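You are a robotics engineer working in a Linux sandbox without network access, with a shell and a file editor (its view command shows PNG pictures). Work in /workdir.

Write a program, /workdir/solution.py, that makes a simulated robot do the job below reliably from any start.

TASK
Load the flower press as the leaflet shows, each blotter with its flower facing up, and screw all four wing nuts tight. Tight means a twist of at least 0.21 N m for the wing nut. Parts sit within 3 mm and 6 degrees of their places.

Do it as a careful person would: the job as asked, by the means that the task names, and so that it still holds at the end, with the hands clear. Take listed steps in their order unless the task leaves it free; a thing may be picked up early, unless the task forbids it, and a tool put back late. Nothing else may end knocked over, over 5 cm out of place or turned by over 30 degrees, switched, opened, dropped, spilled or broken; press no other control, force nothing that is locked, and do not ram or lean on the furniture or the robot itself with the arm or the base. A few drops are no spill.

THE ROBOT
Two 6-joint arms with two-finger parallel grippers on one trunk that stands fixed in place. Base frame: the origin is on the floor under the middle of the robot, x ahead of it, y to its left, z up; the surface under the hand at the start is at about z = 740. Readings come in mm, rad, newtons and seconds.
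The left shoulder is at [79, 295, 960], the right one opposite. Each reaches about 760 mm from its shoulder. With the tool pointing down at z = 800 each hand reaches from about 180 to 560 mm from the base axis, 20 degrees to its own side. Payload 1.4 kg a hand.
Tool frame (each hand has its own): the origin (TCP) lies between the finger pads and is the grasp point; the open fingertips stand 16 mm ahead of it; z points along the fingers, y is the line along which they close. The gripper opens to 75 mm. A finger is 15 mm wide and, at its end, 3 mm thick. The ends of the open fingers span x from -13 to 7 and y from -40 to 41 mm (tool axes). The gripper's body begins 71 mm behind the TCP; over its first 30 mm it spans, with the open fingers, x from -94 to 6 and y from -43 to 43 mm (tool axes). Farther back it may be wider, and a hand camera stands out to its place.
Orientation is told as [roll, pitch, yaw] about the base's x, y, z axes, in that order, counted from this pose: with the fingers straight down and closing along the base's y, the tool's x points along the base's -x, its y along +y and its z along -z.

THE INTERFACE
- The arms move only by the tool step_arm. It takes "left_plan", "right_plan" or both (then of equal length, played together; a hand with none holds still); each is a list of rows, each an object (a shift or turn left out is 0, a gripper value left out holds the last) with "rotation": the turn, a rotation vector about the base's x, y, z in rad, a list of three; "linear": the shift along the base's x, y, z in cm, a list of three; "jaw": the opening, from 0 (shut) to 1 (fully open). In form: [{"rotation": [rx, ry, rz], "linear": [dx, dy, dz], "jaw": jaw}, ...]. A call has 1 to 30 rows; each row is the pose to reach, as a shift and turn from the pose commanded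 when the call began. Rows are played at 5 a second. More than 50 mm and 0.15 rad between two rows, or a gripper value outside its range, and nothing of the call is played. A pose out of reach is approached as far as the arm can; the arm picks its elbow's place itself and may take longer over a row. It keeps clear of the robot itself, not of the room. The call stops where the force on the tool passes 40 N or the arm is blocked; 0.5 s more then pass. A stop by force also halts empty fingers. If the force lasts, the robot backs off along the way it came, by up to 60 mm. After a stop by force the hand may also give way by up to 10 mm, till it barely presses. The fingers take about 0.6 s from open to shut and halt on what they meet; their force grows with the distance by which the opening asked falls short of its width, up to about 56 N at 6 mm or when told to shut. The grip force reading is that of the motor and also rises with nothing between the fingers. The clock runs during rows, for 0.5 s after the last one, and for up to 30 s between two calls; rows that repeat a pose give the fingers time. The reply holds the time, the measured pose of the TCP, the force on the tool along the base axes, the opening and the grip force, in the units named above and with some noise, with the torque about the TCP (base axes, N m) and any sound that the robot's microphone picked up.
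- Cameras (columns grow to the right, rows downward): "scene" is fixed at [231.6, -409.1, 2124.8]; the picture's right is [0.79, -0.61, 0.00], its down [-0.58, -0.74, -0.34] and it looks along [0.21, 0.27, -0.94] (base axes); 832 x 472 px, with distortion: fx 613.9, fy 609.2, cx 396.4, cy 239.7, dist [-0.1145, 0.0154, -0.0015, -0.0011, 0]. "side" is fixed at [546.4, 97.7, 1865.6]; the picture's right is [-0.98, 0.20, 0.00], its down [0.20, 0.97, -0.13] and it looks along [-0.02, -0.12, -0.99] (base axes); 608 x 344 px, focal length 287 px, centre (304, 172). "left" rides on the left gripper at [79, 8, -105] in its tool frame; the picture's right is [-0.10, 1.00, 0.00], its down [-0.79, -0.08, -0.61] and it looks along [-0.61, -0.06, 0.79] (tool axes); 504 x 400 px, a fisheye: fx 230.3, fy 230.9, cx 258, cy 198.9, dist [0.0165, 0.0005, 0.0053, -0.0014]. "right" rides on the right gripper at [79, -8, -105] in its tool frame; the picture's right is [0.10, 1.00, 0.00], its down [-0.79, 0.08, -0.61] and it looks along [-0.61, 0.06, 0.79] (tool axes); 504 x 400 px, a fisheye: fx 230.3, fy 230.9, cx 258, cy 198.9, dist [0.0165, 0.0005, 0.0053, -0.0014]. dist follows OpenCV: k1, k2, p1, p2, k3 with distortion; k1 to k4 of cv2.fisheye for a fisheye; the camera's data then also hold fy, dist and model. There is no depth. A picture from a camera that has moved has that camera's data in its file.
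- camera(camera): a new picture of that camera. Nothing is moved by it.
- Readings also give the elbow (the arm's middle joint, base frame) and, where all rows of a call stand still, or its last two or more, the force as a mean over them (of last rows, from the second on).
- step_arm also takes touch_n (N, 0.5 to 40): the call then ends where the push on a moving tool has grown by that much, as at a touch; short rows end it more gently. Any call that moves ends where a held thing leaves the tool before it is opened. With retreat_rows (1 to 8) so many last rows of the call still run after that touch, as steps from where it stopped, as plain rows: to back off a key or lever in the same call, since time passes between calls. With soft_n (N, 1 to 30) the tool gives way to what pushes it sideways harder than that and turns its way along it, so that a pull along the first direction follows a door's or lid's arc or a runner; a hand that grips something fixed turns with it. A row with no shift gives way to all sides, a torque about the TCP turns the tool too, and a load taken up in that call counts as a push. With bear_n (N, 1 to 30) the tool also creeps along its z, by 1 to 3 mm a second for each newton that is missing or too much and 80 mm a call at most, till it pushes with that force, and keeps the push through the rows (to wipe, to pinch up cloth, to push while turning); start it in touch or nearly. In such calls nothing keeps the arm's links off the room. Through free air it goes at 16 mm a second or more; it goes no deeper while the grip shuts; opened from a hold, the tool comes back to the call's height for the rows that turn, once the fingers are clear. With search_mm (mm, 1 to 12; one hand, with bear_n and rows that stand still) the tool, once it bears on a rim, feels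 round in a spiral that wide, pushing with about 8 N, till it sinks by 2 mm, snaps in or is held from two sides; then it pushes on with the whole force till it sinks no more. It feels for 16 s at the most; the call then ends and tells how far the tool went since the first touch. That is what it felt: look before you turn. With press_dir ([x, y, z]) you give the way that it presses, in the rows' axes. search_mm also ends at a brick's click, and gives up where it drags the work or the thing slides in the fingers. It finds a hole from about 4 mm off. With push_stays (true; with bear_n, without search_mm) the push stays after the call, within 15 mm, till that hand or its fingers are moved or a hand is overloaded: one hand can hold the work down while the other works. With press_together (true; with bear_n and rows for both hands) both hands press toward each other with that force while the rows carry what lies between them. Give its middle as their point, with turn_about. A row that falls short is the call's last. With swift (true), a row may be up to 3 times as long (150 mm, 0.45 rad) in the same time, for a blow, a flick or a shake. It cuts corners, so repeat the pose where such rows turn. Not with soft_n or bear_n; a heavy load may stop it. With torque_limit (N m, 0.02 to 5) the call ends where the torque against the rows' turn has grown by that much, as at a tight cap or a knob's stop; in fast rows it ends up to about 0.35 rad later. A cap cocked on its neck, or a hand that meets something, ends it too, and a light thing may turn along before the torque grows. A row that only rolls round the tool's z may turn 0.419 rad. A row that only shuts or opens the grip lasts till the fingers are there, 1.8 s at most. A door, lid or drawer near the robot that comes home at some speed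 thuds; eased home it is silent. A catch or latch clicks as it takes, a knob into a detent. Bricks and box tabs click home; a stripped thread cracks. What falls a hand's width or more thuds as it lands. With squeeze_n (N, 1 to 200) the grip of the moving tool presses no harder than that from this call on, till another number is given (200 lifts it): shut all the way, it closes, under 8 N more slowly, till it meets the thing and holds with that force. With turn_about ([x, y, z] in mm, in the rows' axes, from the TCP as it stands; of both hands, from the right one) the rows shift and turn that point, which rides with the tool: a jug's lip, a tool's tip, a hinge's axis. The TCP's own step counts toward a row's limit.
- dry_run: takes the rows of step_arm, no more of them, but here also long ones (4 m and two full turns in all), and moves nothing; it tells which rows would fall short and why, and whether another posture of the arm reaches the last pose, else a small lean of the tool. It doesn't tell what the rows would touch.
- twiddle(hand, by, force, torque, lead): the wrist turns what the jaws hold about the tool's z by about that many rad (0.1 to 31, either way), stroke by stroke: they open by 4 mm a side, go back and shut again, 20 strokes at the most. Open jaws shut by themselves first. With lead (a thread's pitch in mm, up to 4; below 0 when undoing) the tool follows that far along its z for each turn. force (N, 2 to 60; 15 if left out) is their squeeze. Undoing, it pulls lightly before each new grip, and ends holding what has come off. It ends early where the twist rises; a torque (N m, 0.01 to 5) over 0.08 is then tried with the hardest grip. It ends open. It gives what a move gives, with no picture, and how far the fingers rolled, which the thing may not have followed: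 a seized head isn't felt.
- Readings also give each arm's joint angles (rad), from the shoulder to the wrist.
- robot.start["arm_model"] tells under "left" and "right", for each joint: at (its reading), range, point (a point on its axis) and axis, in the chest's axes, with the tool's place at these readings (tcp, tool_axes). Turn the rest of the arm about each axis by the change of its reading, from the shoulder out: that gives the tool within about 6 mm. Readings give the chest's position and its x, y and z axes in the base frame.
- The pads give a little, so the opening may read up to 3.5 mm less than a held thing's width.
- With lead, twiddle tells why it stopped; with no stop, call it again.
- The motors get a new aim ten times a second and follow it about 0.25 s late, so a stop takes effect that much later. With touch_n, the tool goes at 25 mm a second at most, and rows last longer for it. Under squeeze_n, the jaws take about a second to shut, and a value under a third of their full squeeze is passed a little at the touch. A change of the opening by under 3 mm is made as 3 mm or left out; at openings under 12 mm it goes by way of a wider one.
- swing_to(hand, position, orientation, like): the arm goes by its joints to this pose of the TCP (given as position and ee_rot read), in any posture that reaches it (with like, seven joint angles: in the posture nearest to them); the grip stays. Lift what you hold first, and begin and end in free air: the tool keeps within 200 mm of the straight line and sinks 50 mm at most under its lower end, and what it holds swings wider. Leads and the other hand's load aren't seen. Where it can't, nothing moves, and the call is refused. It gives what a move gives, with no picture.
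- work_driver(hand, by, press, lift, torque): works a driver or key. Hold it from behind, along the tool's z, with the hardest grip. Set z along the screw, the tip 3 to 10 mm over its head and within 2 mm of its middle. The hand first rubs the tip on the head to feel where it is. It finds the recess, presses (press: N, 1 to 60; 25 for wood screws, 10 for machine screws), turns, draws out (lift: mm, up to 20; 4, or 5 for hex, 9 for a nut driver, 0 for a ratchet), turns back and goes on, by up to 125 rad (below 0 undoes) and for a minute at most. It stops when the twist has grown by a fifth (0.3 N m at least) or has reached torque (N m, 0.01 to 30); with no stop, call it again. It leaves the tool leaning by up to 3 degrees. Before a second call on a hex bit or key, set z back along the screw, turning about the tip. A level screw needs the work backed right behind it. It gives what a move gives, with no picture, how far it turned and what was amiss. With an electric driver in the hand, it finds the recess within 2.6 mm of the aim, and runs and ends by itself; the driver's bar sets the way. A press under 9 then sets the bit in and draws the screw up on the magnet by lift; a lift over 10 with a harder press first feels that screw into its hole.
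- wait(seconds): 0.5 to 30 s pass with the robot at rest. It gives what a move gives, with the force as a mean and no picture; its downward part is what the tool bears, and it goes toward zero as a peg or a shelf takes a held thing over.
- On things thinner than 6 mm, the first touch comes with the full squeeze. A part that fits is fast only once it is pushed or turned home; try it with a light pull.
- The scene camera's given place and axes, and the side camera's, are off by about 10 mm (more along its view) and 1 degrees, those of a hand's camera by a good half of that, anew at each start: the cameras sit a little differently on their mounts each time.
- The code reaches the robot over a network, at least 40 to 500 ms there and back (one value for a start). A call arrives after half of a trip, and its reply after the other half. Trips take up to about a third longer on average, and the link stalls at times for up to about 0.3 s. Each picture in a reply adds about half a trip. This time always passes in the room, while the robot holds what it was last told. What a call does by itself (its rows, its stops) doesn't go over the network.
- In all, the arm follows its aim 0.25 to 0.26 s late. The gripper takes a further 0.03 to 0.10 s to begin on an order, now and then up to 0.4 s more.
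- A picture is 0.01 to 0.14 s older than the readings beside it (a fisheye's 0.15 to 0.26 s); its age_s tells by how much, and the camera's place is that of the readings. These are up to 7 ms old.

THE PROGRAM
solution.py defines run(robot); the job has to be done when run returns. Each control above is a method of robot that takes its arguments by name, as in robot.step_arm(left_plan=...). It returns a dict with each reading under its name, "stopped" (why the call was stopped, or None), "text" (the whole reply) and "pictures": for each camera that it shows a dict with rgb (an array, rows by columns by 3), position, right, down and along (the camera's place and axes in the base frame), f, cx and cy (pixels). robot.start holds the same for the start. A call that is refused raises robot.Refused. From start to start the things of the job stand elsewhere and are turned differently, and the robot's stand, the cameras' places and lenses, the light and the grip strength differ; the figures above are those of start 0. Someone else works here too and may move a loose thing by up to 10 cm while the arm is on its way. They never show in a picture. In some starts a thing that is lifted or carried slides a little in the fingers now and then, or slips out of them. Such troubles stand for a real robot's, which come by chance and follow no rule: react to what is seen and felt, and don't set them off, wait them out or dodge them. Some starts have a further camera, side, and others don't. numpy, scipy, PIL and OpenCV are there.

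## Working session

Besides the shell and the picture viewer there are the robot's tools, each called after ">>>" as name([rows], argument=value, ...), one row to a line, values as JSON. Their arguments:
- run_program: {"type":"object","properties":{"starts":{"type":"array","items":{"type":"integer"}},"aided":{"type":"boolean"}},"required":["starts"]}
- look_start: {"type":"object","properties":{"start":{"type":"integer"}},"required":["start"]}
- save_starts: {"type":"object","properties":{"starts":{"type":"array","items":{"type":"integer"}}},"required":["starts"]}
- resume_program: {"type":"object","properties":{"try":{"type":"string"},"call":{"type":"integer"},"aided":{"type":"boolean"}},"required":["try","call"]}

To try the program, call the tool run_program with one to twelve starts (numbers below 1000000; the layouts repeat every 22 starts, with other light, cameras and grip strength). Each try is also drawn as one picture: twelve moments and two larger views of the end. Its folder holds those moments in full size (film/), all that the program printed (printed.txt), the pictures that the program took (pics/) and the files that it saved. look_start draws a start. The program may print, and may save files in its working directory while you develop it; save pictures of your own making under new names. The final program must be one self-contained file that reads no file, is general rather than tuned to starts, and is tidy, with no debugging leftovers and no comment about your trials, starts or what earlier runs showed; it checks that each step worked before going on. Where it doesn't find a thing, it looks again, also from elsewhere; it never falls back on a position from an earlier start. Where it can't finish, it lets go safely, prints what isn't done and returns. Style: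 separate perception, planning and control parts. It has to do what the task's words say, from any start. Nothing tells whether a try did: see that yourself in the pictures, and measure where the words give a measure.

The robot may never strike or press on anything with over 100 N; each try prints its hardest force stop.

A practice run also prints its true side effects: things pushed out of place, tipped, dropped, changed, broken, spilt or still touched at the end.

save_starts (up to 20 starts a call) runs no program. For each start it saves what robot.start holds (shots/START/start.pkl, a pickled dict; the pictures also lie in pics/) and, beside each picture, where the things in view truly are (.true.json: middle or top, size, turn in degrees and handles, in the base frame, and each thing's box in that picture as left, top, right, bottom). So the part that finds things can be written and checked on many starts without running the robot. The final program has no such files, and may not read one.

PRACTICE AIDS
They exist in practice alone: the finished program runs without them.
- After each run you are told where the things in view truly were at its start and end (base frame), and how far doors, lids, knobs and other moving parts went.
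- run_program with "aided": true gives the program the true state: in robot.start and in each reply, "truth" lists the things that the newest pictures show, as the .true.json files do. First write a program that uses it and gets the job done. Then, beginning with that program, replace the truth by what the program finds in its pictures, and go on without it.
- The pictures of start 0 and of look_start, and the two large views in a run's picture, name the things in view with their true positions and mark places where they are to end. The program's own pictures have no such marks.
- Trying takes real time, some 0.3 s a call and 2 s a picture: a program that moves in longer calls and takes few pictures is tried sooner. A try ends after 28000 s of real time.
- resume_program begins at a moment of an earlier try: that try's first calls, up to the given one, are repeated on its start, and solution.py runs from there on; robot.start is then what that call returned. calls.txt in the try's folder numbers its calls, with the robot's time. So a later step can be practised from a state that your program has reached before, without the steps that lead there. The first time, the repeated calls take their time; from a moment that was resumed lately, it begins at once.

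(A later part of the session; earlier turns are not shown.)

```bash
cd /workdir; cat src/p0*.py src/p1*.py
```

```text
"""Load the flower press as its leaflet shows and screw the four wing nuts tight.

Lengths are in mm and angles in rad, in the robot's base frame unless said otherwise.
A pose is a 4 x 4 matrix; a twist is a shift followed by a rotation vector.
"""
import functools
import itertools

import cv2
import numpy as np
from scipy import ndimage
from scipy.spatial.transform import Rotation

# ======================================================================================
# Geometry
# ======================================================================================

UP = np.array([0.0, 0.0, 1.0])
TOOL_DOWN = np.diag([-1.0, 1.0, -1.0])
PLANAR = [0, 1, 5]


def unit(vectors):
    vectors = np.asarray(vectors, float)
    return vectors / np.maximum(np.linalg.norm(vectors, axis=-1, keepdims=True), 1e-12)


def turn(rotation_vector):
    return cv2.Rodrigues(np.asarray(rotation_vector, float))[0]


def turn_between(first, second):
    """Rotation vector, in the outer axes, that takes the first matrix to the second."""
    return Rotation.from_matrix(second[:3, :3] @ first[:3, :3].T).as_rotvec()


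def make_pose(position, rotation=np.eye(3)):
    pose = np.eye(4)
    pose[:3, :3], pose[:3, 3] = rotation, position
    return pose


def level_pose(x, y, z, yaw):
    return make_pose([x, y, z], turn(UP * yaw))


def inverse(pose):
    return make_pose(-pose[:3, :3].T @ pose[:3, 3], pose[:3, :3].T)


def squared_up(pose):
    """The pose with rounding errors taken out of its rotation."""
    left, _, right = np.linalg.svd(pose[:3, :3])
    return make_pose(pose[:3, 3], left @ right)


def apply(pose, points):
    return np.asarray(points, float) @ pose[:3, :3].T + pose[:3, 3]


def shifted(pose, shift):
    return make_pose(pose[:3, 3] + shift, pose[:3, :3])


def raised(pose, height):
    return shifted(pose, UP * height)


def nudged(pose, twist):
    """The pose shifted, and turned about its own origin."""
    return make_pose(pose[:3, 3] + twist[:3], turn(twist[3:]) @ pose[:3, :3])


def swung(pose, pivot, rotation_vector):
    rotation = turn(rotation_vector)
    return make_pose(pivot + rotation @ (pose[:3, 3] - pivot), rotation @ pose[:3, :3])


def twist_between(first, second):
    return np.r_[second[:3, 3] - first[:3, 3], turn_between(first, second)]


def yaw_of(pose):
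    return np.arctan2(pose[1, 0], pose[0, 0])


def lean_of(pose):
    """Angle between the pose's z axis and the upward direction."""
    return np.arccos(np.clip(pose[2, 2], -1, 1))


def wrap(angle, period=2 * np.pi):
    return (angle + period / 2) % period - period / 2


def spread(across, height, lean, yaw):
    """Standard deviations of a twist."""
    return np.array([across, across, height, lean, lean, yaw])


def tool_pose(position, yaw=0.0, pitch=0.0):
    """A tool that closes along a level line, its fingers pointing down and by the pitch forward."""
    return make_pose(position, turn(UP * yaw) @ turn([0, -pitch, 0]) @ TOOL_DOWN)


def grid(xs, ys, z):
    return np.stack(np.meshgrid(xs, ys, [z], indexing="ij"), -1)[:, :, 0]


def box(x, y, z):
    """A box, as its low and its high corner, from its three ranges."""
    return np.sort(np.array([x, y, z], float), axis=1).T


def first_hits(origin, directions, boxes):
    """Distance along each ray to the nearest of the boxes (inf where it meets none)."""
    slowness = 1 / np.where(np.abs(directions) < 1e-9, 1e-9, directions)[:, None]
    low, high = (boxes[:, 0] - origin) * slowness, (boxes[:, 1] - origin) * slowness
    enter, leave = np.minimum(low, high).max(2), np.maximum(low, high).min(2)
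    return np.where((enter < leave) & (enter > 0), enter, np.inf).min(1)


def corners(one_box):
    return np.array(list(itertools.product(*one_box.T)))


def fill_outline(image, points, value):
    """Paints the convex outline of points, given as columns and rows, into the image."""
    cv2.fillConvexPoly(image, cv2.convexHull(np.round(np.clip(points, -4000, 4000) * 16).astype(np.int32)), value, shift=4)


# ======================================================================================
# The kit and the hand: shapes, colours and the leaflet's recipe
# ======================================================================================

# The layers from the bottom up, for the left and for the right stack.
LAYERS = (("felt", "felt"), ("pink", "blue"), ("felt", "felt"), ("yellow", "purple"), ("board", "board"))
PLATES = ("felt", "board", "yellow", "pink", "purple", "blue")
BRASS = ("washer", "nut")
INVENTORY = ("tray", "tray", "base") + sum(LAYERS, ()) + BRASS * 4

TABLE_Z = 740.0
PLATE_LENGTH, PLATE_WIDTH, HOLE_X, HOLE_RADIUS = 140.0, 46.0, 58.0, 3.6
THICKNESS = {"felt": 6.0, "board": 12.0, "yellow": 4.0, "pink": 4.0, "purple": 4.0, "blue": 4.0, "washer": 2.0}
BASE_LENGTH, BASE_WIDTH, BASE_HEIGHT = 160.0, 150.0, 22.0
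STUD_Y, STUD_RADIUS, STUD_TOP = 44.0, 2.9, 68.0
WASHER_RADIUS, WASHER_BORE = 9.0, 3.5
HUB_RADIUS, HUB_HEIGHT, NUT_BORE, WING_THICKNESS, WING_TIP_Z = 6.4, 8.0, 3.0, 2.8, 4.0
WING_OUTLINE = np.array([(5.5, -5.5), (10.5, -3.5), (14.3, 0.0), (15.5, 4.0), (14.7, 8.0), (9.2, 8.0), (5.5, 1.5)])
NUT_REST_LEANS = (0.0, 1.57, 2.13)
TRAY_X, TRAY_Y, TRAY_RIM, TRAY_FLOOR, TRAY_HEIGHT, TRAY_REST = 80.0, 187.5, 5.0, 5.0, 9.0, 13.0
SMALL_PARTS_Y, PLATE_SEATS_Y, RISER_X = -162.5, -107.5 + 66.0 * np.arange(5), 35.0
PEGS_X = {"washer": (-20.0, 20.0), "nut": (-60.0, 60.0)}

# Colours as multiples of the table's, which cancels the light and the camera's cast.
COLOURS = {"felt": (0.70, 0.80, 1.02), "board": (0.67, 0.54, 0.51), "yellow": (1.10, 1.17, 0.99),
           "pink": (1.05, 0.96, 1.33), "purple": (0.86, 0.86, 1.47), "blue": (0.78, 1.04, 1.57),
           "wood": (1.05, 1.01, 0.99), "lining": (0.27, 0.38, 0.42), "steel": (0.66, 0.72, 0.89),
           "hub": (0.72, 0.56, 0.30), "finger": (0.22, 0.24, 0.27)}

# A finger at levels along the tool's z: x of its back, and its thickness. Its front is flat.
FINGER_Z = np.array([16.0, 13.0, 8.0, 0.0, -10.0, -20.0, -30.0, -40.0, -50.0, -60.0, -70.0])
FINGER_BACK = np.array([-5.8, -8.3, -13.1, -19.2, -25.4, -31.9, -38.2, -45.9, -52.0, -58.0, -64.0])
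FINGER_THICKNESS = np.array([2.6, 3.3, 4.1, 5.5, 7.2, 11.1, 15.3, 19.5, 23.5, 25.4, 26.0])
FINGER_FRONT, FINGER_TIP, FULL_OPENING = 6.8, 16.0, 75.0
# The fingertips touch a little beyond the end of the outline that the camera sees.
FINGER_REACH = 18.3


def finger_at(levels):
    """The x of a finger's back, and its thickness, at these levels."""
    return tuple(np.interp(-levels, -FINGER_Z, values) for values in (FINGER_BACK, FINGER_THICKNESS))


def hand_boxes(opening):
    """Boxes, in the tool frame, that enclose the fingers and the gripper's body."""
    boxes = [box((-94, 7), (-52, 52), (-160, -68))]
    for side, level in itertools.product((-1, 1), range(len(FINGER_Z) - 1)):
        inner = side * opening / 2
        boxes.append(box((FINGER_BACK[level + 1], FINGER_FRONT), (inner, inner + side * FINGER_THICKNESS[level + 1]),
                         FINGER_Z[level:level + 2]))
    return np.array(boxes)


class Edges:
    """Points on the borders of level faces, each with the way out of its face."""

    def __init__(self, points, outward, colour, needs_wall=False):
        self.points, self.outward = np.asarray(points, float), np.asarray(outward, float)
        self.colour, self.needs_wall = colour, needs_wall

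    @classmethod
    def rectangle(cls, half_x, half_y, z, colour, sense=1, step=4.0, **options):
        points, outward = [], []
        for axis, (reach, span) in enumerate([(half_x, half_y), (half_y, half_x)]):
            for side, along in itertools.product((-1, 1), np.linspace(2.5 - span, span - 2.5, int(2 * span / step))):
                points.append([side * reach, along, z] if axis == 0 else [along, side * reach, z])
                outward.append(np.eye(3)[axis] * side * sense)
        return cls(points, outward, colour, **options)

    @classmethod
    def circle(cls, x, z, radius, colour, sense=1, count=12):
        angles = np.arange(count) * 2 * np.pi / count
        ring = np.stack([np.cos(angles), np.sin(angles), 0 * angles], 1)
        return cls(ring * radius + [x, 0, z], ring * sense, colour)


def stud_tip(stack, end):
    """Tip of a stud in the base's frame; stack is +1 for the left one, end +1 for the far one."""
    return np.array([end * HOLE_X, stack * STUD_Y, STUD_TOP])


STUDS = ((1, 1), (1, -1), (-1, 1), (-1, -1))


def cylinder(radius, low, high):
    return np.vstack([Edges.circle(0, z, radius, "brass", count=24).points for z in (low, high)])


# The corners of the brass things' convex parts. A nut's origin is the top of its hub; its wings lie along y.
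BRASS_PARTS = {"washer": [cylinder(WASHER_RADIUS, -THICKNESS["washer"] / 2, THICKNESS["washer"] / 2)],
               "nut": [cylinder(HUB_RADIUS, -HUB_HEIGHT, 0.0)]
               + [np.array([[face * WING_THICKNESS / 2, side * y, z] for face in (-1, 1) for y, z in WING_OUTLINE])
                  for side in (-1, 1)]}


def underside(kind):
    """How far a part reaches below its origin."""
    return HUB_HEIGHT if kind == "nut" else THICKNESS[kind] / 2


def holes_of(kind):
    """Where the studs enter a part, in its own frame."""
    return np.array([[x, 0, -underside(kind)] for x in ((-HOLE_X, HOLE_X) if kind in PLATES else (0,))])


def shape_of(kind):
    """Boxes and edges of a thing. Trays and the base have their origin on the table, plates in the middle."""
    if kind == "tray":
        x, y, z = TRAY_X + TRAY_RIM, TRAY_Y + TRAY_RIM, (0, TRAY_HEIGHT)
        boxes = [box((-x, x), (-y, y), (0, TRAY_FLOOR))]
        boxes += [box((s * TRAY_X, s * x), (-y, y), z) for s in (-1, 1)]
        boxes += [box((-x, x), (s * TRAY_Y, s * y), z) for s in (-1, 1)]
        posts = [(peg, SMALL_PARTS_Y, 1.5, 1.5, TRAY_REST + 2) for peg in PEGS_X["washer"]]
        posts += [(peg, SMALL_PARTS_Y, 1.5, 1.5, TRAY_REST - 2) for peg in PEGS_X["nut"]]
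        posts += [(peg, SMALL_PARTS_Y, 12, 3, TRAY_REST) for peg in PEGS_X["washer"]]
        posts += [(s * RISER_X, seat, 4, 13, TRAY_REST) for s in (-1, 1) for seat in PLATE_SEATS_Y]
        boxes += [box((a - da, a + da), (b - db, b + db), (0, top)) for a, b, da, db, top in posts]
        edges = [Edges.rectangle(TRAY_X, TRAY_Y, TRAY_HEIGHT, "wood", -1, 7.0),
                 Edges.rectangle(x, y, TRAY_HEIGHT, "wood", 1, 7.0, needs_wall=True)]
    elif kind == "base":
        x, y = BASE_LENGTH / 2, BASE_WIDTH / 2
        boxes = [box((-x, x), (-y, y), (0, BASE_HEIGHT))]
        boxes += [box(tip[0] + np.array([-2, 2]), tip[1] + np.array([-2, 2]), (BASE_HEIGHT, STUD_TOP))
                  for tip in itertools.starmap(stud_tip, STUDS)]
        edges = [Edges.rectangle(x, y, BASE_HEIGHT, "wood")]
    elif kind == "washer":
        z = underside(kind)
        boxes = [box((-7.5, 7.5), (-4.5, 4.5), (-z, z)), box((-4.5, 4.5), (-7.5, 7.5), (-z, z))]
        edges = [Edges.circle(0, z, WASHER_RADIUS, "brass", count=32), Edges.circle(0, z, WASHER_BORE, "brass", -1)]
    elif kind == "nut":
        boxes = [box((-5, 5), (-4, 4), (-HUB_HEIGHT, 0)), box((-4, 4), (-5, 5), (-HUB_HEIGHT, 0))]
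        boxes += [box((-1.2, 1.2), (side * 8, side * 14.5), (-2, 7.5)) for side in (-1, 1)]
        edges = [Edges.circle(0, 0, HUB_RADIUS, "hub", count=20), Edges.circle(0, 0, NUT_BORE, "hub", -1)]
    else:
        x, y, z = PLATE_LENGTH / 2, PLATE_WIDTH / 2, underside(kind)
        boxes = [box((-x, x), (-y, y), (-z, z))]
        edges = [Edges.rectangle(x, y, z, kind)]
        edges += [Edges.circle(end * HOLE_X, z, HOLE_RADIUS, kind, -1) for end in (-1, 1)]
        if kind == "board":
            edges.append(Edges.rectangle(x, y, -z, kind, needs_wall=True))
    return np.array(boxes), edges


class Body:
    """A rigid thing. Its pose is kept relative to its carrier: the table (None), the base or an arm."""

    def __init__(self, kind, block):
        self.kind, self.block = kind, block
        self.boxes, self.edges = shape_of(kind)
        self.parts = BRASS_PARTS.get(kind) or [corners(one_box) for one_box in self.boxes]
        self.points = np.vstack(self.parts)
        self.found, self.misses, self.freedom = False, 0, np.zeros(6)
        self.seen, self.support, self.squash = 0.0, 0.0, 1.0
        self.put(np.eye(4), None)

    def put(self, pose, carrier):
        self.carrier = carrier
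        self.local = squared_up(inverse(carrier.pose) @ pose if carrier else pose)

    @property
    def pose(self):
        return self.carrier.pose @ self.local if self.carrier else self.local

    @property
    def position(self):
        return self.pose[:3, 3]

    def chain(self):
        """The body and all that carries it."""
        link = self
        while link:
            yield link
            link = link.carrier

    def state(self):
        return self.local

    def restore(self, state, change):
        self.local = nudged(state, change)

    def twist_per_change(self):
        """How the body's twist in the base frame follows from a change of its state."""
        return np.kron(np.eye(2), self.carrier.pose[:3, :3] if self.carrier else np.eye(3))


class Relief:
    """A map of how high the given things stand over the table."""

    ORIGIN, SIZE = np.array([100.0, -750.0]), (700, 1500)

    def __init__(self, bodies, elsewhere=()):
        """Elsewhere are further things, each as a pose and a body that is thought to stand there."""
        self.heights = np.full(self.SIZE, TABLE_Z, np.float32)
        parts = [apply(pose, part) for pose, body in [*((body.pose, body) for body in bodies), *elsewhere] for part in body.parts]
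        for part in sorted(parts, key=lambda part: part[:, 2].max()):
            fill_outline(self.heights, (part[:, :2] - self.ORIGIN)[:, ::-1], float(part[:, 2].max()))
        self._widened = {0: self.heights}
        self._gaps = None

    def _at(self, image, points):
        cells = np.clip(np.round(points[..., :2] - self.ORIGIN).astype(int), 0, np.array(self.SIZE) - 1)
        return image[cells[..., 0], cells[..., 1]]

    def height(self, points, within=0):
        """The highest top within so many whole mm of each point."""
        if within not in self._widened:
            self._widened[within] = cv2.dilate(self.heights, cv2.getStructuringElement(cv2.MORPH_ELLIPSE, (2 * within + 1,) * 2))
        return self._at(self._widened[within], points)

    def gap(self, points):
        """Distance from each point to the nearest thing, below 0 inside one."""
        if self._gaps is None:
            bare = (self.heights < TABLE_Z + 1).astype(np.uint8)
            self._gaps = cv2.distanceTransform(bare, cv2.DIST_L2, 5) - cv2.distanceTransform(1 - bare, cv2.DIST_L2, 5)
        return self._at(self._gaps, points)
```

```bash
cd /workdir; cat src/p2*.py
```

```text
# ======================================================================================
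# Perception: pictures, and fitting the shapes to the edges in them
# ======================================================================================

class View:
    """A hand camera's fisheye picture together with the pose it was taken from."""

    def __init__(self, picture, pose, table_colour=None):
        self.rgb = picture["rgb"].astype(np.float32)
        self.focal = np.array([picture["f"], picture["fy"]])
        self.centre = np.array([picture["cx"], picture["cy"]])
        self.distortion = np.r_[np.asarray(picture["dist"])[3::-1], 1.0]
        self.size = np.array(self.rgb.shape[1::-1])
        self.pose = pose
        width, height = self.size
        upper_middle = self.rgb[:height // 4, width // 4:-width // 4]
        self.table_colour = np.median(upper_middle, axis=(0, 1)) if table_colour is None else table_colour
        self.blockers = []
        self._classes = self._past_hand = None

    @property
    def eye(self):
        return self.pose[:3, 3]

    def project(self, points):
        local = (points - self.eye) @ self.pose[:3, :3]
        radius = np.maximum(np.hypot(local[..., 0], local[..., 1]), 1e-9)
        angle = np.arctan2(radius, local[..., 2])
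        bent = np.where(angle < 1.5, angle * np.polyval(self.distortion, angle ** 2), 10.0)
        return self.centre + self.focal * local[..., :2] * (bent / radius)[..., None]

    def rays(self, pixels):
        flat = (pixels - self.centre) / self.focal
        bent = np.maximum(np.linalg.norm(flat, axis=-1), 1e-9)
        angle = bent
        for _ in range(6):
            angle = bent / np.polyval(self.distortion, angle ** 2)
        local = np.concatenate([flat * (np.sin(angle) / bent)[..., None], np.cos(angle)[..., None]], -1)
        return local @ self.pose[:3, :3].T

    def sensitivity(self, points):
        """Pixels that each point moves per mm along each axis (points by 2 by 3)."""
        return (self.project(points[:, None] + 0.01 * np.eye(3)) - self.project(points)[:, None]).swapaxes(1, 2) / 0.01

    def on_level(self, points, z):
        """Where the lines of sight through the points meet the level z."""
        return self.eye + (points - self.eye) * ((z - self.eye[2]) / (points[..., 2:] - self.eye[2]))

    def shows(self, pixels, margin=4):
        within = ((pixels > margin) & (pixels < self.size - 1 - margin)).all(-1)
        return within & (np.linalg.norm((pixels - self.centre) / self.focal, axis=-1) < 1.09)

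    def sample(self, pixels, image=None):
        """The image's values at a two-dimensional array of pixel places."""
        places = pixels.astype(np.float32)
        return cv2.remap(self.rgb if image is None else image, places[..., 0], places[..., 1], cv2.INTER_CUBIC,
                         borderMode=cv2.BORDER_REPLICATE)

    def likeness(self, colours, name, tolerance=1.0):
        """How well colours match a named one, from 0 to 1; brightness may differ more than hue.

        Brass ranges from bright to nearly black, so only its lack of blue tells it.
        """
        if name == "brass":
            red, green, blue = np.moveaxis(np.log(np.maximum(colours, 0) + 8) - np.log(self.table_colour + 8), -1, 0)
            return np.clip((green - blue - 0.17) / 0.2, 0, 1) * np.clip((0.5 - np.abs(red - green - 0.15)) / 0.15, 0, 1)
        gap = np.log(np.maximum(colours, 0) + 12) - np.log(self.table_colour * COLOURS[name] + 12)
        brightness = gap.mean(-1)
        hue = np.linalg.norm(gap - brightness[..., None], axis=-1)
        return np.exp(-0.5 * ((hue / (0.11 * tolerance)) ** 2 + (brightness / (0.4 * tolerance)) ** 2))

    def mask_of(self, name):
        """Where the named colour fits the picture better than those of the other large faces."""
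        names = PLATES + ("wood", "lining")
        if self._classes is None:
            likeness = np.array([self.likeness(self.rgb, other, 1.2) for other in names])
            self._classes = np.where(likeness.max(0) > 0.15, likeness.argmax(0), -1)
        return self._classes == names.index(name)

    def past_hand(self, arm):
        """An image that is 1 where the picture shows the room and 0 where it shows the arm's own hand."""
        if self._past_hand is None:
            pixels = grid(np.arange(2.0, self.size[1], 4), np.arange(2.0, self.size[0], 4), 0)[..., 1::-1]
            directions = self.rays(pixels).reshape(-1, 3) @ arm.pose[:3, :3]
            free = np.isinf(first_hits(arm.mount[:3, 3], directions, hand_boxes(arm.opening))).reshape(pixels.shape[:2])
            self._past_hand = np.kron(free & self.shows(pixels), np.ones((4, 4), np.float32))
        return self._past_hand

    def unhidden(self, points):
        """Which points the camera sees past the blockers, each of which is a pose and boxes."""
        reach = np.linalg.norm(points - self.eye, axis=1)
        directions = (points - self.eye) / reach[:, None]
        free = np.ones(len(points), bool)
        for pose, boxes in self.blockers:
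            origin, local = apply(inverse(pose), self.eye), directions @ pose[:3, :3]
            hull = np.array([[boxes[:, 0].min(0), boxes[:, 1].max(0)]])
            near = free & (np.all((origin > hull[0, 0]) & (origin < hull[0, 1])) | (first_hits(origin, local, hull) < reach))
            free[near] = first_hits(origin, local[near], boxes) > reach[near] - 0.6
        return free


class Probes:
    """Places where the model expects an edge in a picture, and the edges found near each of them."""

    CANDIDATES = 4

    def __init__(self, view, points, outward, tangent, colours, owners):
        self.view, self.points, self.colours, self.owners = view, points, colours, owners
        self.pixels = view.project(points)
        sensitivity = view.sensitivity(points)
        along = np.einsum("nij,nj->ni", sensitivity, tangent)
        self.along = unit(along)
        across = self.along[:, ::-1] * [1, -1]
        self.across = across * np.sign(np.einsum("ni,nij,nj->n", across, sensitivity, outward))[:, None]
        self.gain = np.einsum("ni,nij->nj", self.across, sensitivity)
        self.weight = np.clip(np.linalg.norm(along, axis=1), 0.2, 1.0)
        self.offsets = self.quality = None

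    def motion(self, pivot):
        """Pixels that each edge moves outward per unit of a twist about the pivot."""
        return np.hstack([self.gain, np.cross(self.points - pivot, self.gain)])

    def _size(self, steps):
        """How large steps in colour are. Round brass, which may be as dark as what lies behind it, the hue counts most."""
        red, green, blue = self.view.table_colour
        plain, hue = np.linalg.norm(steps, axis=2), steps @ [blue / red / 2, blue / green / 2, -1.0]
        return np.where(self.colours[:, None] == "brass", np.hypot(0.5 * plain, 2.5 * hue), plain)

    def search(self, reach):
        """Finds the best steps from each face's own colour to another within so many pixels."""
        steps = np.arange(-reach - 2.5, reach + 2.51, 0.5)
        line = self.pixels[:, None] + self.across[:, None] * steps[:, None]
        profile = np.mean([self.view.sample(line + self.along[:, None] * side) for side in (-1.0, 0.0, 1.0)], 0)
        inside, outside = (profile[:, :-10] + profile[:, 2:-8]) / 2, (profile[:, 8:-2] + profile[:, 10:]) / 2
        slope = self._size(profile[:, 6:-4] - profile[:, 4:-6])
        contrast = self._size(inside - outside) / (np.linalg.norm(inside + outside, axis=2) / 2 + 60)
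        quality = np.zeros_like(slope)
        for name in set(self.colours):
            rows = self.colours == name
            tolerance = 1.7 if name in ("steel", "hub", "finger") else 1.0
            within, beyond = (self.view.likeness(side[rows], name, tolerance) for side in (inside, outside))
            quality[rows] = np.sqrt(within) * np.clip(0.6 + 2 * (within - beyond), 0.05, 1)
        quality *= np.clip((contrast - 0.03) / 0.15, 0, 1)
        before, after = np.roll(slope, 1, 1), np.roll(slope, -1, 1)
        quality *= (slope > before) & (slope >= after) & (slope > 0.4 * ndimage.maximum_filter1d(slope, 9, axis=1))
        quality[:, [0, -1]] = 0
        places = steps[5:-5] + 0.25 * (before - after) / np.minimum(before + after - 2 * slope, -1e-6)
        best = np.argsort(-quality, axis=1)[:, :self.CANDIDATES]
        self.quality = np.take_along_axis(quality, best, 1)
        self.offsets = np.where(self.quality > 0, np.take_along_axis(places, best, 1), 0)
        return self

    def match(self, predicted, scale):
        """For predicted offsets: the offset of the best edge near each, and how much it counts."""
        weights = self.quality / (1 + ((self.offsets - predicted[..., None]) / scale) ** 2) ** 2
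        return self.offsets[np.arange(len(self.offsets)), weights.argmax(-1)], weights.max(-1) * self.weight

    def best_guess(self, motion, starts=128):
        """The change that lays most edges on found ones, tried from many starting guesses.

        The motion is in pixels per standard deviation of independent unknowns, and so is the result.
        """
        directions = np.linalg.eigh(motion.T @ motion)[1][:, -10:]
        motion = motion @ directions
        guesses = 1.2 * np.random.default_rng(0).standard_normal((starts, motion.shape[1]))
        guesses[0] = 0
        for scale in (8, 6, 4, 3, 2, 1.5, 1.2, 1):
            targets, weights = self.match(guesses @ motion.T, scale)
            weighted = (weights / scale ** 2)[:, None] * motion.T
            guesses = np.linalg.solve(weighted @ motion + np.eye(motion.shape[1]), weighted @ targets[..., None])[..., 0]
        scores = self.match(guesses @ motion.T, 1.5)[1].sum(1) - 0.5 * (guesses ** 2).sum(1)
        return directions @ guesses[scores.argmax()]


def nut_outline(view, pose):
    """Points, outward ways and tangents along a wing nut's silhouette."""
    parts = [apply(pose, part) for part in BRASS_PARTS["nut"]]
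    pixels = [view.project(part).astype(np.float32) for part in parts]
    hulls = [cv2.convexHull(flat, returnPoints=False)[:, 0] for flat in pixels]
    for part, hull in zip(parts, hulls):
        corners = part[np.r_[hull, hull[0]]]
        lengths = np.r_[0, np.cumsum(np.linalg.norm(np.diff(corners, axis=0), axis=1))]
        places = np.arange(0.8, lengths[-1], 1.6)
        sides = np.searchsorted(lengths, places) - 1
        tangent = unit(corners[sides + 1] - corners[sides])
        points = corners[sides] + tangent * (places - lengths[sides])[:, None]
        outward = unit(np.cross(tangent, view.eye - points))
        outward *= np.sign(((points - part.mean(0)) * outward).sum(1))[:, None]
        keep = np.array([all(cv2.pointPolygonTest(flat[ring], pixel, False) < 0 for flat, ring in zip(pixels, hulls))
                         for pixel in view.project(points + outward).tolist()], bool)
        yield points[keep], outward[keep], tangent[keep]


def expected_edges(view, body):
    """Points, outward ways, tangents and colour of the body's edges that face the camera."""
    rotation = body.pose[:3, :3]
    for edges in body.edges:
        points = apply(body.pose, edges.points * [1, body.squash, 1])
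        outward, normal = edges.outward @ rotation.T, rotation[:, 2]
        toward = unit(view.eye - points)
        keep, facing = (toward @ normal > 0.25) & (normal[2] > 0.6), (toward * outward).sum(1)
        if edges.needs_wall:
            keep &= facing > 0.3
        if body.kind == "washer":
            points -= THICKNESS["washer"] * normal * (facing > 0)[:, None]
        yield points[keep], outward[keep], np.cross(normal, outward[keep]), edges.colour
    if body.kind == "nut":
        for outline in nut_outline(view, body.pose):
            yield *outline, "brass"
    if body.kind == "base":
        axis = rotation[:, 2]
        for stud, side in itertools.product(STUDS, (-1, 1)):
            line = apply(body.pose, stud_tip(*stud)) - np.arange(2.5, STUD_TOP - BASE_HEIGHT - 2, 3.0)[:, None] * axis
            sideways = np.cross(axis, unit(view.eye - line))
            keep = np.linalg.norm(sideways, axis=1) > 0.2
            outward = side * unit(sideways[keep])
            yield line[keep] + STUD_RADIUS * outward, outward, np.tile(axis, (len(outward), 1)), "steel"


def lay_probes(view, bodies, farthest=430.0):
    """Probes on all the visible edges of the bodies; None if there are hardly any."""
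    parts = [(points, outward, tangent, np.full(len(points), colour, object), np.full(len(points), index))
             for index, body in enumerate(bodies) for points, outward, tangent, colour in expected_edges(view, body)]
    if not parts:
        return None
    columns = [np.concatenate(column) for column in zip(*parts)]
    keep = view.shows(view.project(columns[0])) & (np.linalg.norm(columns[0] - view.eye, axis=1) < farthest)
    points, outward = columns[0][keep], columns[1][keep]
    lifted = points + unit(view.eye - points) * np.where(columns[3][keep] == "steel", 6.0, 0.0)[:, None]
    keep[keep] = view.unhidden(lifted - 1.2 * outward) & view.unhidden(lifted + 1.2 * outward)
    return Probes(view, *(column[keep] for column in columns)) if keep.sum() >= 8 else None


def finger_probes(view, opening):
    """Probes on the fingers' outlines, for a view whose pose is given in the tool frame."""
    levels = np.arange(15.0, -42.0, -1.5)
    back, thickness = finger_at(levels)
    points, outward, tangent = [], [], []
    for side in (-1, 1):
        inner = side * opening / 2
        for x, y, sense in ((back, inner + 0 * levels, -side), (FINGER_FRONT + 0 * levels, inner + side * thickness, side)):
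            curve = np.stack([x, y, levels], 1)
            points.append(curve)
            tangent.append(unit(np.gradient(curve, axis=0)))
            outward.append(np.tile([0.0, sense, 0.0], (len(curve), 1)))
        points.append(np.tile([FINGER_FRONT, inner + side * FINGER_THICKNESS[0] / 2, FINGER_TIP], (6, 1)))
        tangent.append(np.tile([0.0, 1.0, 0.0], (6, 1)))
        outward.append(np.tile(UP, (6, 1)))
    points = np.concatenate(points)
    return Probes(view, points, np.concatenate(outward), np.concatenate(tangent),
                  np.full(len(points), "finger", object), np.zeros(len(points), int))


def fit_mount(shots, nominal):
    """The camera's true pose in the tool frame, from (picture, opening) shots of the empty fingers."""
    deviations = np.repeat([7.0, 0.008], 3)
    stiffness = np.diag(deviations ** -2)
    views = [View(picture, nominal) for picture, _ in shots]
    probes = finger_probes(views[0], shots[0][1]).search(30)
    mount, swelling = nudged(nominal, deviations * probes.best_guess(-probes.motion(views[0].eye) * deviations)), 0.0
    for scale in (4.0, 3.0, 2.0, 1.0, 0.7, 0.7):
        information, pull, support = np.zeros((7, 7)), np.zeros(7), []
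        information[:6, :6], pull[:6] = stiffness, stiffness @ twist_between(mount, nominal)
        information[6, 6] = 4.0
        for view, (_, opening) in zip(views, shots):
            view.pose = mount
            probes = finger_probes(view, opening).search(8)
            motion = np.c_[-probes.motion(view.eye), np.ones(len(probes.points))]
            targets, weights = probes.match(np.full(len(motion), swelling), scale)
            information += motion.T * weights @ motion
            pull += motion.T @ (weights * targets)
            support.append(weights.mean())
        step = np.linalg.solve(information, pull)
        mount, swelling = nudged(mount, step[:6]), step[6]
    return mount, np.mean(support)
```

```bash
cd /workdir; cat src/p3_*.py
```

```text
# ======================================================================================
# Perception: one estimate of the arms' errors and of all the things, refined by every picture
# ======================================================================================

class Arm:
    """An arm's kinematics, and the learned difference between its readings and where the tool truly is."""

    # Rows: joint offsets, sag per N m, backlash, twist of the arm's root, twist of the tool, and what is
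    # left over at the present posture.
    EXPECTED = np.array([[0] * 6, [0, 0.6e-3, 1e-3, 5e-3, 2e-3, 0], [-1.7e-3, -0.3e-3, 0.2e-3, 0.2e-3, -0.3e-3, -0.5e-3],
                         [0, 0, 0, 0, -0.012, 0], [0] * 6, [0] * 6], float)
    DEVIATION = np.array([[0.012, 0.02, 0.015, 0.05, 0.035, 0.05], [1e-5, 1e-3, 1e-3, 3e-3, 3e-3, 1e-5],
                          [0.6e-3, 0.3e-3, 0.3e-3, 0.3e-3, 0.5e-3, 0.4e-3], [9, 9, 9, 0.005, 0.012, 0.005],
                          [1.5, 1.5, 2.0, 0.006, 0.006, 0.006], [1.8, 1.8, 1.2, 0.004, 0.004, 0.003]])
    LINK_WEIGHTS = np.array([0.0, 12.8, 9.8, 3.9, 3.9, 5.9])
    NEAREST_WRIST_X = 232.0
    carrier, found = None, True

    def __init__(self, model, chest, block):
        joints = [index for index, axis in enumerate(model["axis"]) if np.any(axis)]
        self.at, self.limits = np.array(model["at"])[joints], np.array(model["range"])[joints]
        self.points, self.axes = np.array(model["point"])[joints] + chest, unit(np.array(model["axis"])[joints])
        self.tool_at = squared_up(make_pose(np.array(model["tcp"]) + chest, np.array(model["tool_axes"]).T))
        self.side = np.sign(self.points[0, 1])
        self.block, self.errors = block, self.EXPECTED.copy()
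        self.angles, self.slack = self.at.copy(), np.zeros(6)
        self.opening, self.mount, self.table_colour = FULL_OPENING, None, None
        self.pose = self.true_pose(self.angles)
        self._lay_out()

    def forward(self, angles):
        """The tool's pose and the joints' points and axes at these angles."""
        moved, points, axes = np.eye(4), [], []
        for point, axis, change in zip(self.points, self.axes, angles - self.at):
            points.append(apply(moved, point))
            axes.append(moved[:3, :3] @ axis)
            rotation = turn(axis * change)
            moved = moved @ make_pose(point - rotation @ point, rotation)
        return moved @ self.tool_at, np.array(points), np.array(axes)

    def _lay_out(self):
        """Measures the links with the arm straight ahead and the tool down, for the inverse kinematics."""
        angles = self.at.copy()
        for _ in range(6):
            tool, points, axes = self.forward(angles)
            angles[0] += np.arctan2(axes[1, 0], axes[1, 1]) * axes[0, 2]
            angles[3:] += np.linalg.solve(axes[3:].T, turn_between(tool, TOOL_DOWN)) * (abs(axes[1, 0]) < 1e-3)
        wrist = points[5] + axes[5] * (axes[5] @ (points[4] - points[5]))
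        self.straight, self.senses = angles, np.sign(axes.sum(1))
        self.wrist_in_tool = apply(inverse(tool), wrist)
        in_plane = np.vstack([points[:4], wrist]) @ [1, 0, -1j]
        self.links = np.diff(in_plane)

    def inverse(self, pose):
        """Angles that put the tool at the pose, and the room left to the limits (below 0: out of reach)."""
        wrist = apply(pose, self.wrist_in_tool) - self.points[0]
        bearing = np.arctan2(wrist[1], wrist[0])
        pitch, roll, spin = Rotation.from_matrix(turn(-UP * bearing) @ pose[:3, :3] @ TOOL_DOWN).as_euler("YXZ")
        root, upper, lower, last = self.links
        span = np.hypot(*wrist[:2]) - 1j * wrist[2] - root - last * np.exp(1j * pitch)
        cosine = (abs(span) ** 2 - abs(upper) ** 2 - abs(lower) ** 2) / (2 * abs(upper * lower))
        elbow = np.arccos(np.clip(cosine, -1, 1)) - np.angle(lower / upper)
        shoulder = np.angle(span / (upper + lower * np.exp(1j * elbow)))
        angles = self.straight + self.senses * [bearing, shoulder, elbow, pitch - shoulder - elbow, roll, spin]
        stretch = (abs(upper) + abs(lower) - abs(span)) / 200
        return angles, min(stretch, (angles - self.limits[:, 0]).min(), (self.limits[:, 1] - angles).min())

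    def deflection(self, angles):
        """How far each joint truly stands from its reading."""
        tool, points, axes = self.forward(angles)
        middles = np.array([points[0], points[1:3].mean(0), points[2:4].mean(0), points[4], points[5],
                            points[5] + 50 * tool[:3, 2]])
        levers = np.triu(np.ones((6, 6)))[..., None] * (middles[None] - points[:, None])
        torques = (np.cross(np.einsum("jlk,l->jk", levers, self.LINK_WEIGHTS), -UP) * axes).sum(1) / 1000
        return self.errors[0] + self.errors[1] * torques + self.errors[2] * self.slack

    def _root_and_tip(self):
        root = make_pose(self.points[0])
        return nudged(root, self.errors[3]) @ inverse(root), nudged(np.eye(4), self.errors[4] + self.errors[5])

    def true_pose(self, angles):
        root, tip = self._root_and_tip()
        return root @ self.forward(angles + self.deflection(angles))[0] @ tip

    def angles_for(self, pose):
        """Readings at which the tool truly is at the pose, and the room left to the limits."""
        root, tip = self._root_and_tip()
        angles, room = self.inverse(inverse(root) @ pose @ inverse(tip))
        angles = angles - self.deflection(angles - self.errors[0])
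        reading = self.forward(angles)[0]
        off_trunk = (apply(reading, self.wrist_in_tool)[0] - self.NEAREST_WRIST_X) / 200
        return angles, min(room, self.inverse(reading)[1], off_trunk)

    def room(self, *poses):
        return min(self.angles_for(pose)[1] for pose in poses)

    def set_angles(self, angles):
        self.slack = np.clip(self.slack + (angles - self.angles) / 0.003, -1, 1)
        self.angles = angles
        self.pose = self.true_pose(angles)

    @property
    def position(self):
        return self.pose[:3, 3]

    def shape(self):
        return self.pose, hand_boxes(self.opening)

    def state(self):
        return self.errors

    def restore(self, state, change):
        self.errors = state + change.reshape(6, 6)
        self.pose = self.true_pose(self.angles)

    def twist_per_change(self):
        state, pose, columns = self.errors, self.pose, []
        for step in np.diag(self.DEVIATION.ravel() * 0.01):
            self.restore(state, step)
            columns.append(twist_between(pose, self.pose) / step.sum())
        self.errors, self.pose = state, pose
        return np.array(columns).T


class Scene:
    """The arms and the kit's things, with the joint covariance of all their states."""

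    def __init__(self, start):
        self.covariance = np.zeros((0, 0))
        self.arms = {name: Arm(start["arm_model"][name], np.array(start["chest position"]),
                               self._new_block(Arm.DEVIATION.ravel())) for name in ("left", "right")}
        self.inventory = [Body(kind, self._new_block(np.zeros(6))) for kind in INVENTORY]
        self.base = self.inventory[INVENTORY.index("base")]
        self.members = [*self.arms.values(), *self.inventory]

    def _new_block(self, deviations):
        size = len(self.covariance)
        self.covariance = np.pad(self.covariance, (0, len(deviations)))
        self.covariance[size:, size:] = np.diag(deviations ** 2)
        return slice(size, size + len(deviations))

    def known(self, *kinds):
        """The things whose place is known, of these kinds or of all."""
        return [body for body in self.inventory
                if all(link.found for link in body.chain()) and (body.kind in kinds or not kinds)]

    def missing(self, *kinds):
        return [body for body in self.inventory if not body.found and (body.kind in kinds or not kinds)]

    def loose(self, *kinds):
        """The known things that lie about, neither held nor part of the press."""
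        return [body for body in self.known(*kinds) if body.carrier is None]

    def riding_on(self, carrier):
        """The body and all that has been put on it."""
        return [body for body in self.inventory if carrier in body.chain()]

    def relief(self, *left_out):
        return Relief([body for body in self.known() if body not in left_out and not isinstance(body.carrier, Arm)])

    def reset(self, body, pose, deviations, carrier=None):
        """Gives a body a new pose and carrier, with deviations in the carrier's axes, and forgets the old."""
        body.put(pose, carrier)
        body.found, body.misses = True, 0
        body.freedom = np.maximum(deviations, spread(4, 4, 0.12, 0.08) if isinstance(carrier, Arm) else spread(4, 0, 0, 0.05))
        self.covariance[body.block] = self.covariance[:, body.block] = 0
        self.loosen(body, deviations)

    def loosen(self, body, deviations):
        self.covariance[body.block, body.block] += np.diag(np.square(deviations))

    def lose(self, body):
        body.put(body.pose, None)
        body.found, body.squash = False, 1.0

    def memento(self):
        return self.covariance.copy(), [member.state() for member in self.members]

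    def go_back(self, memento, change=None):
        """Returns to an earlier estimate, with a change of its states if one is given."""
        self.covariance = memento[0].copy()
        change = np.zeros(len(self.covariance)) if change is None else change
        for member, state in zip(self.members, memento[1]):
            member.restore(state, change[member.block])

    def _impose(self, rows, surprise, deviations):
        gain = self.covariance @ rows.T @ np.linalg.inv(rows @ self.covariance @ rows.T + np.diag(np.square(deviations)))
        self.go_back(self.memento(), gain @ surprise)
        self.covariance -= gain @ rows @ self.covariance

    def impose_height(self, body, point, height, deviation):
        """Takes in that a point of the body, given in its frame, is at this height."""
        place = apply(body.pose, point)
        rows = np.zeros((1, len(self.covariance)))
        rows[0, body.block] = np.r_[UP, np.cross(place - body.position, UP)] @ body.twist_per_change()
        self._impose(rows, [height - place[2]], [deviation])

    def impose_sighting(self, body, arm, pose, deviations):
        """Takes in a loose body's place and heading on the table, as reckoned from the arm."""
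        rows, twists = np.zeros((6, len(self.covariance))), arm.twist_per_change()
        rows[:, body.block], rows[:, arm.block] = np.eye(6), -twists
        rows[:3, arm.block] -= np.cross(twists[3:].T, body.position - arm.position).T
        self._impose(rows[PLANAR], twist_between(body.pose, pose)[PLANAR], deviations[PLANAR])

    def sight(self, body, arm, pose, deviations):
        """Starts a loose body anew from a pose that is reckoned from the arm, and so shares its error."""
        self.reset(body, pose, deviations)
        self.loosen(body, spread(100, 0, 0, 1))
        self.impose_sighting(body, arm, pose, np.maximum(deviations, 0.01))

    def arm_moved(self, arm, angles):
        """Takes new joint readings; what was learned for the old posture alone fades."""
        change = angles - arm.angles
        kept = 0.996 * np.exp(-change @ change / 0.5) if np.abs(change).max() > 1.5e-3 else 1.0
        local = slice(arm.block.stop - 6, arm.block.stop)
        self.covariance[local] *= kept
        self.covariance[:, local] *= kept
        self.covariance[local, local] += np.diag((1 - kept ** 2) * Arm.DEVIATION[5] ** 2)
        arm.errors = arm.errors * np.array([1, 1, 1, 1, 1, kept])[:, None]
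        arm.set_angles(angles)

    def unsettle(self, arm, times):
        """Allows for the arm being further off at its present posture than usual, as under a load."""
        local = slice(arm.block.stop - 6, arm.block.stop)
        self.covariance[local, local] += np.diag((times * Arm.DEVIATION[5]) ** 2)

    def blockers(self):
        return [(body.pose, body.boxes) for body in self.known()] + [arm.shape() for arm in self.arms.values()]

    def view_from(self, arm, picture):
        """The picture as a view, with its reference colour taken from the bare table in it."""
        view = View(picture, arm.pose @ arm.mount, arm.table_colour)
        view.blockers = self.blockers()
        across = np.arange(-260.0, 261.0, 13.0)
        points = grid(view.eye[0] + 60 + across, view.eye[1] + across, TABLE_Z).reshape(-1, 3)
        points = points[view.shows(view.project(points)) & (points[:, 0] > 220) & (points[:, 0] < 650)]
        points = points[view.unhidden(points + UP)]
        if len(points):
            colours = view.sample(view.project(points)[None])[0]
            colours = colours[view.likeness(colours, "wood", 1.3) > 0.3]
            if len(colours) > 40:
                view.table_colour = arm.table_colour = np.median(colours, axis=0)
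        return view

    def absorb(self, view, arm, bodies, least_support=0.4):
        """Refines the estimate by these bodies' edges in the view, and notes how well each is borne out.

        The result is the share of the edges that the picture bears out; nothing changes if that is too low.
        """
        memento = self.memento()
        values, vectors = np.linalg.eigh(self.covariance)
        root = (vectors * np.sqrt(np.maximum(values, 0)))[:, values > 1e-14]
        size = root.shape[1]
        arm_twists = arm.twist_per_change()

        def settle(guess):
            self.go_back(memento, root @ guess[:size])
            view.pose, view.blockers = arm.pose @ arm.mount, self.blockers()

        def linearise():
            """The probes, and how they move with the unknowns and with each body's blur and shift in this picture."""
            probes = lay_probes(view, bodies)
            if probes is None:
                return None, None
            motion, flaws = np.zeros((len(probes.points), len(root))), np.zeros((len(probes.points), 3 * len(bodies)))
            motion[:, arm.block] = -probes.motion(arm.position) @ arm_twists
            for index in np.unique(probes.owners):
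                rows = probes.owners == index
                flaws[rows, 3 * index:3 * index + 3] = np.c_[np.full(rows.sum(), 0.4), 0.15 * probes.across[rows]]
                for link in bodies[index].chain():
                    twists = arm_twists if link is arm else link.twist_per_change()
                    motion[rows, link.block] += probes.motion(link.position)[rows] @ twists
            return probes, np.hstack([motion @ root, flaws])

        for body in bodies:
            body.seen = body.support = 0.0
        guess = np.zeros(size + 3 * len(bodies))
        settle(guess)
        probes, motion = linearise()
        if probes is None:
            return 0.0
        doubt = np.percentile(np.linalg.norm(motion[:, :size], axis=1), 80)
        if doubt > 0.8:
            guess[:size] = probes.search(int(min(4 + 3 * doubt, 45))).best_guess(motion[:, :size])
        for scales in ((2.5, 1.8), (1.3, 1.0), (0.8, 0.7, 0.7)):
            settle(guess)
            probes, motion = linearise()
            if probes is None:
                settle(0 * guess)
                return 0.0
            probes.search(5)
            start = motion[:, :size] @ guess[:size]
            for scale in scales:
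                targets, weights = probes.match(motion @ guess - start, scale)
                information = motion.T * weights @ motion + np.eye(len(guess))
                guess = np.linalg.solve(information, motion.T @ (weights * (targets + start)))

        weights = probes.match(motion @ guess - start, 1.5)[1]
        for body in bodies:
            own = np.array([body in other.chain() for other in bodies])[probes.owners]
            body.seen = probes.weight[own].sum()
            body.support = weights[own].sum() / max(body.seen, 1e-9)
        support = weights.sum() / probes.weight.sum()
        settle(guess * (support >= least_support))
        if support >= least_support:
            self.covariance = root @ np.linalg.inv(information)[:size, :size] @ root.T
        return support
```

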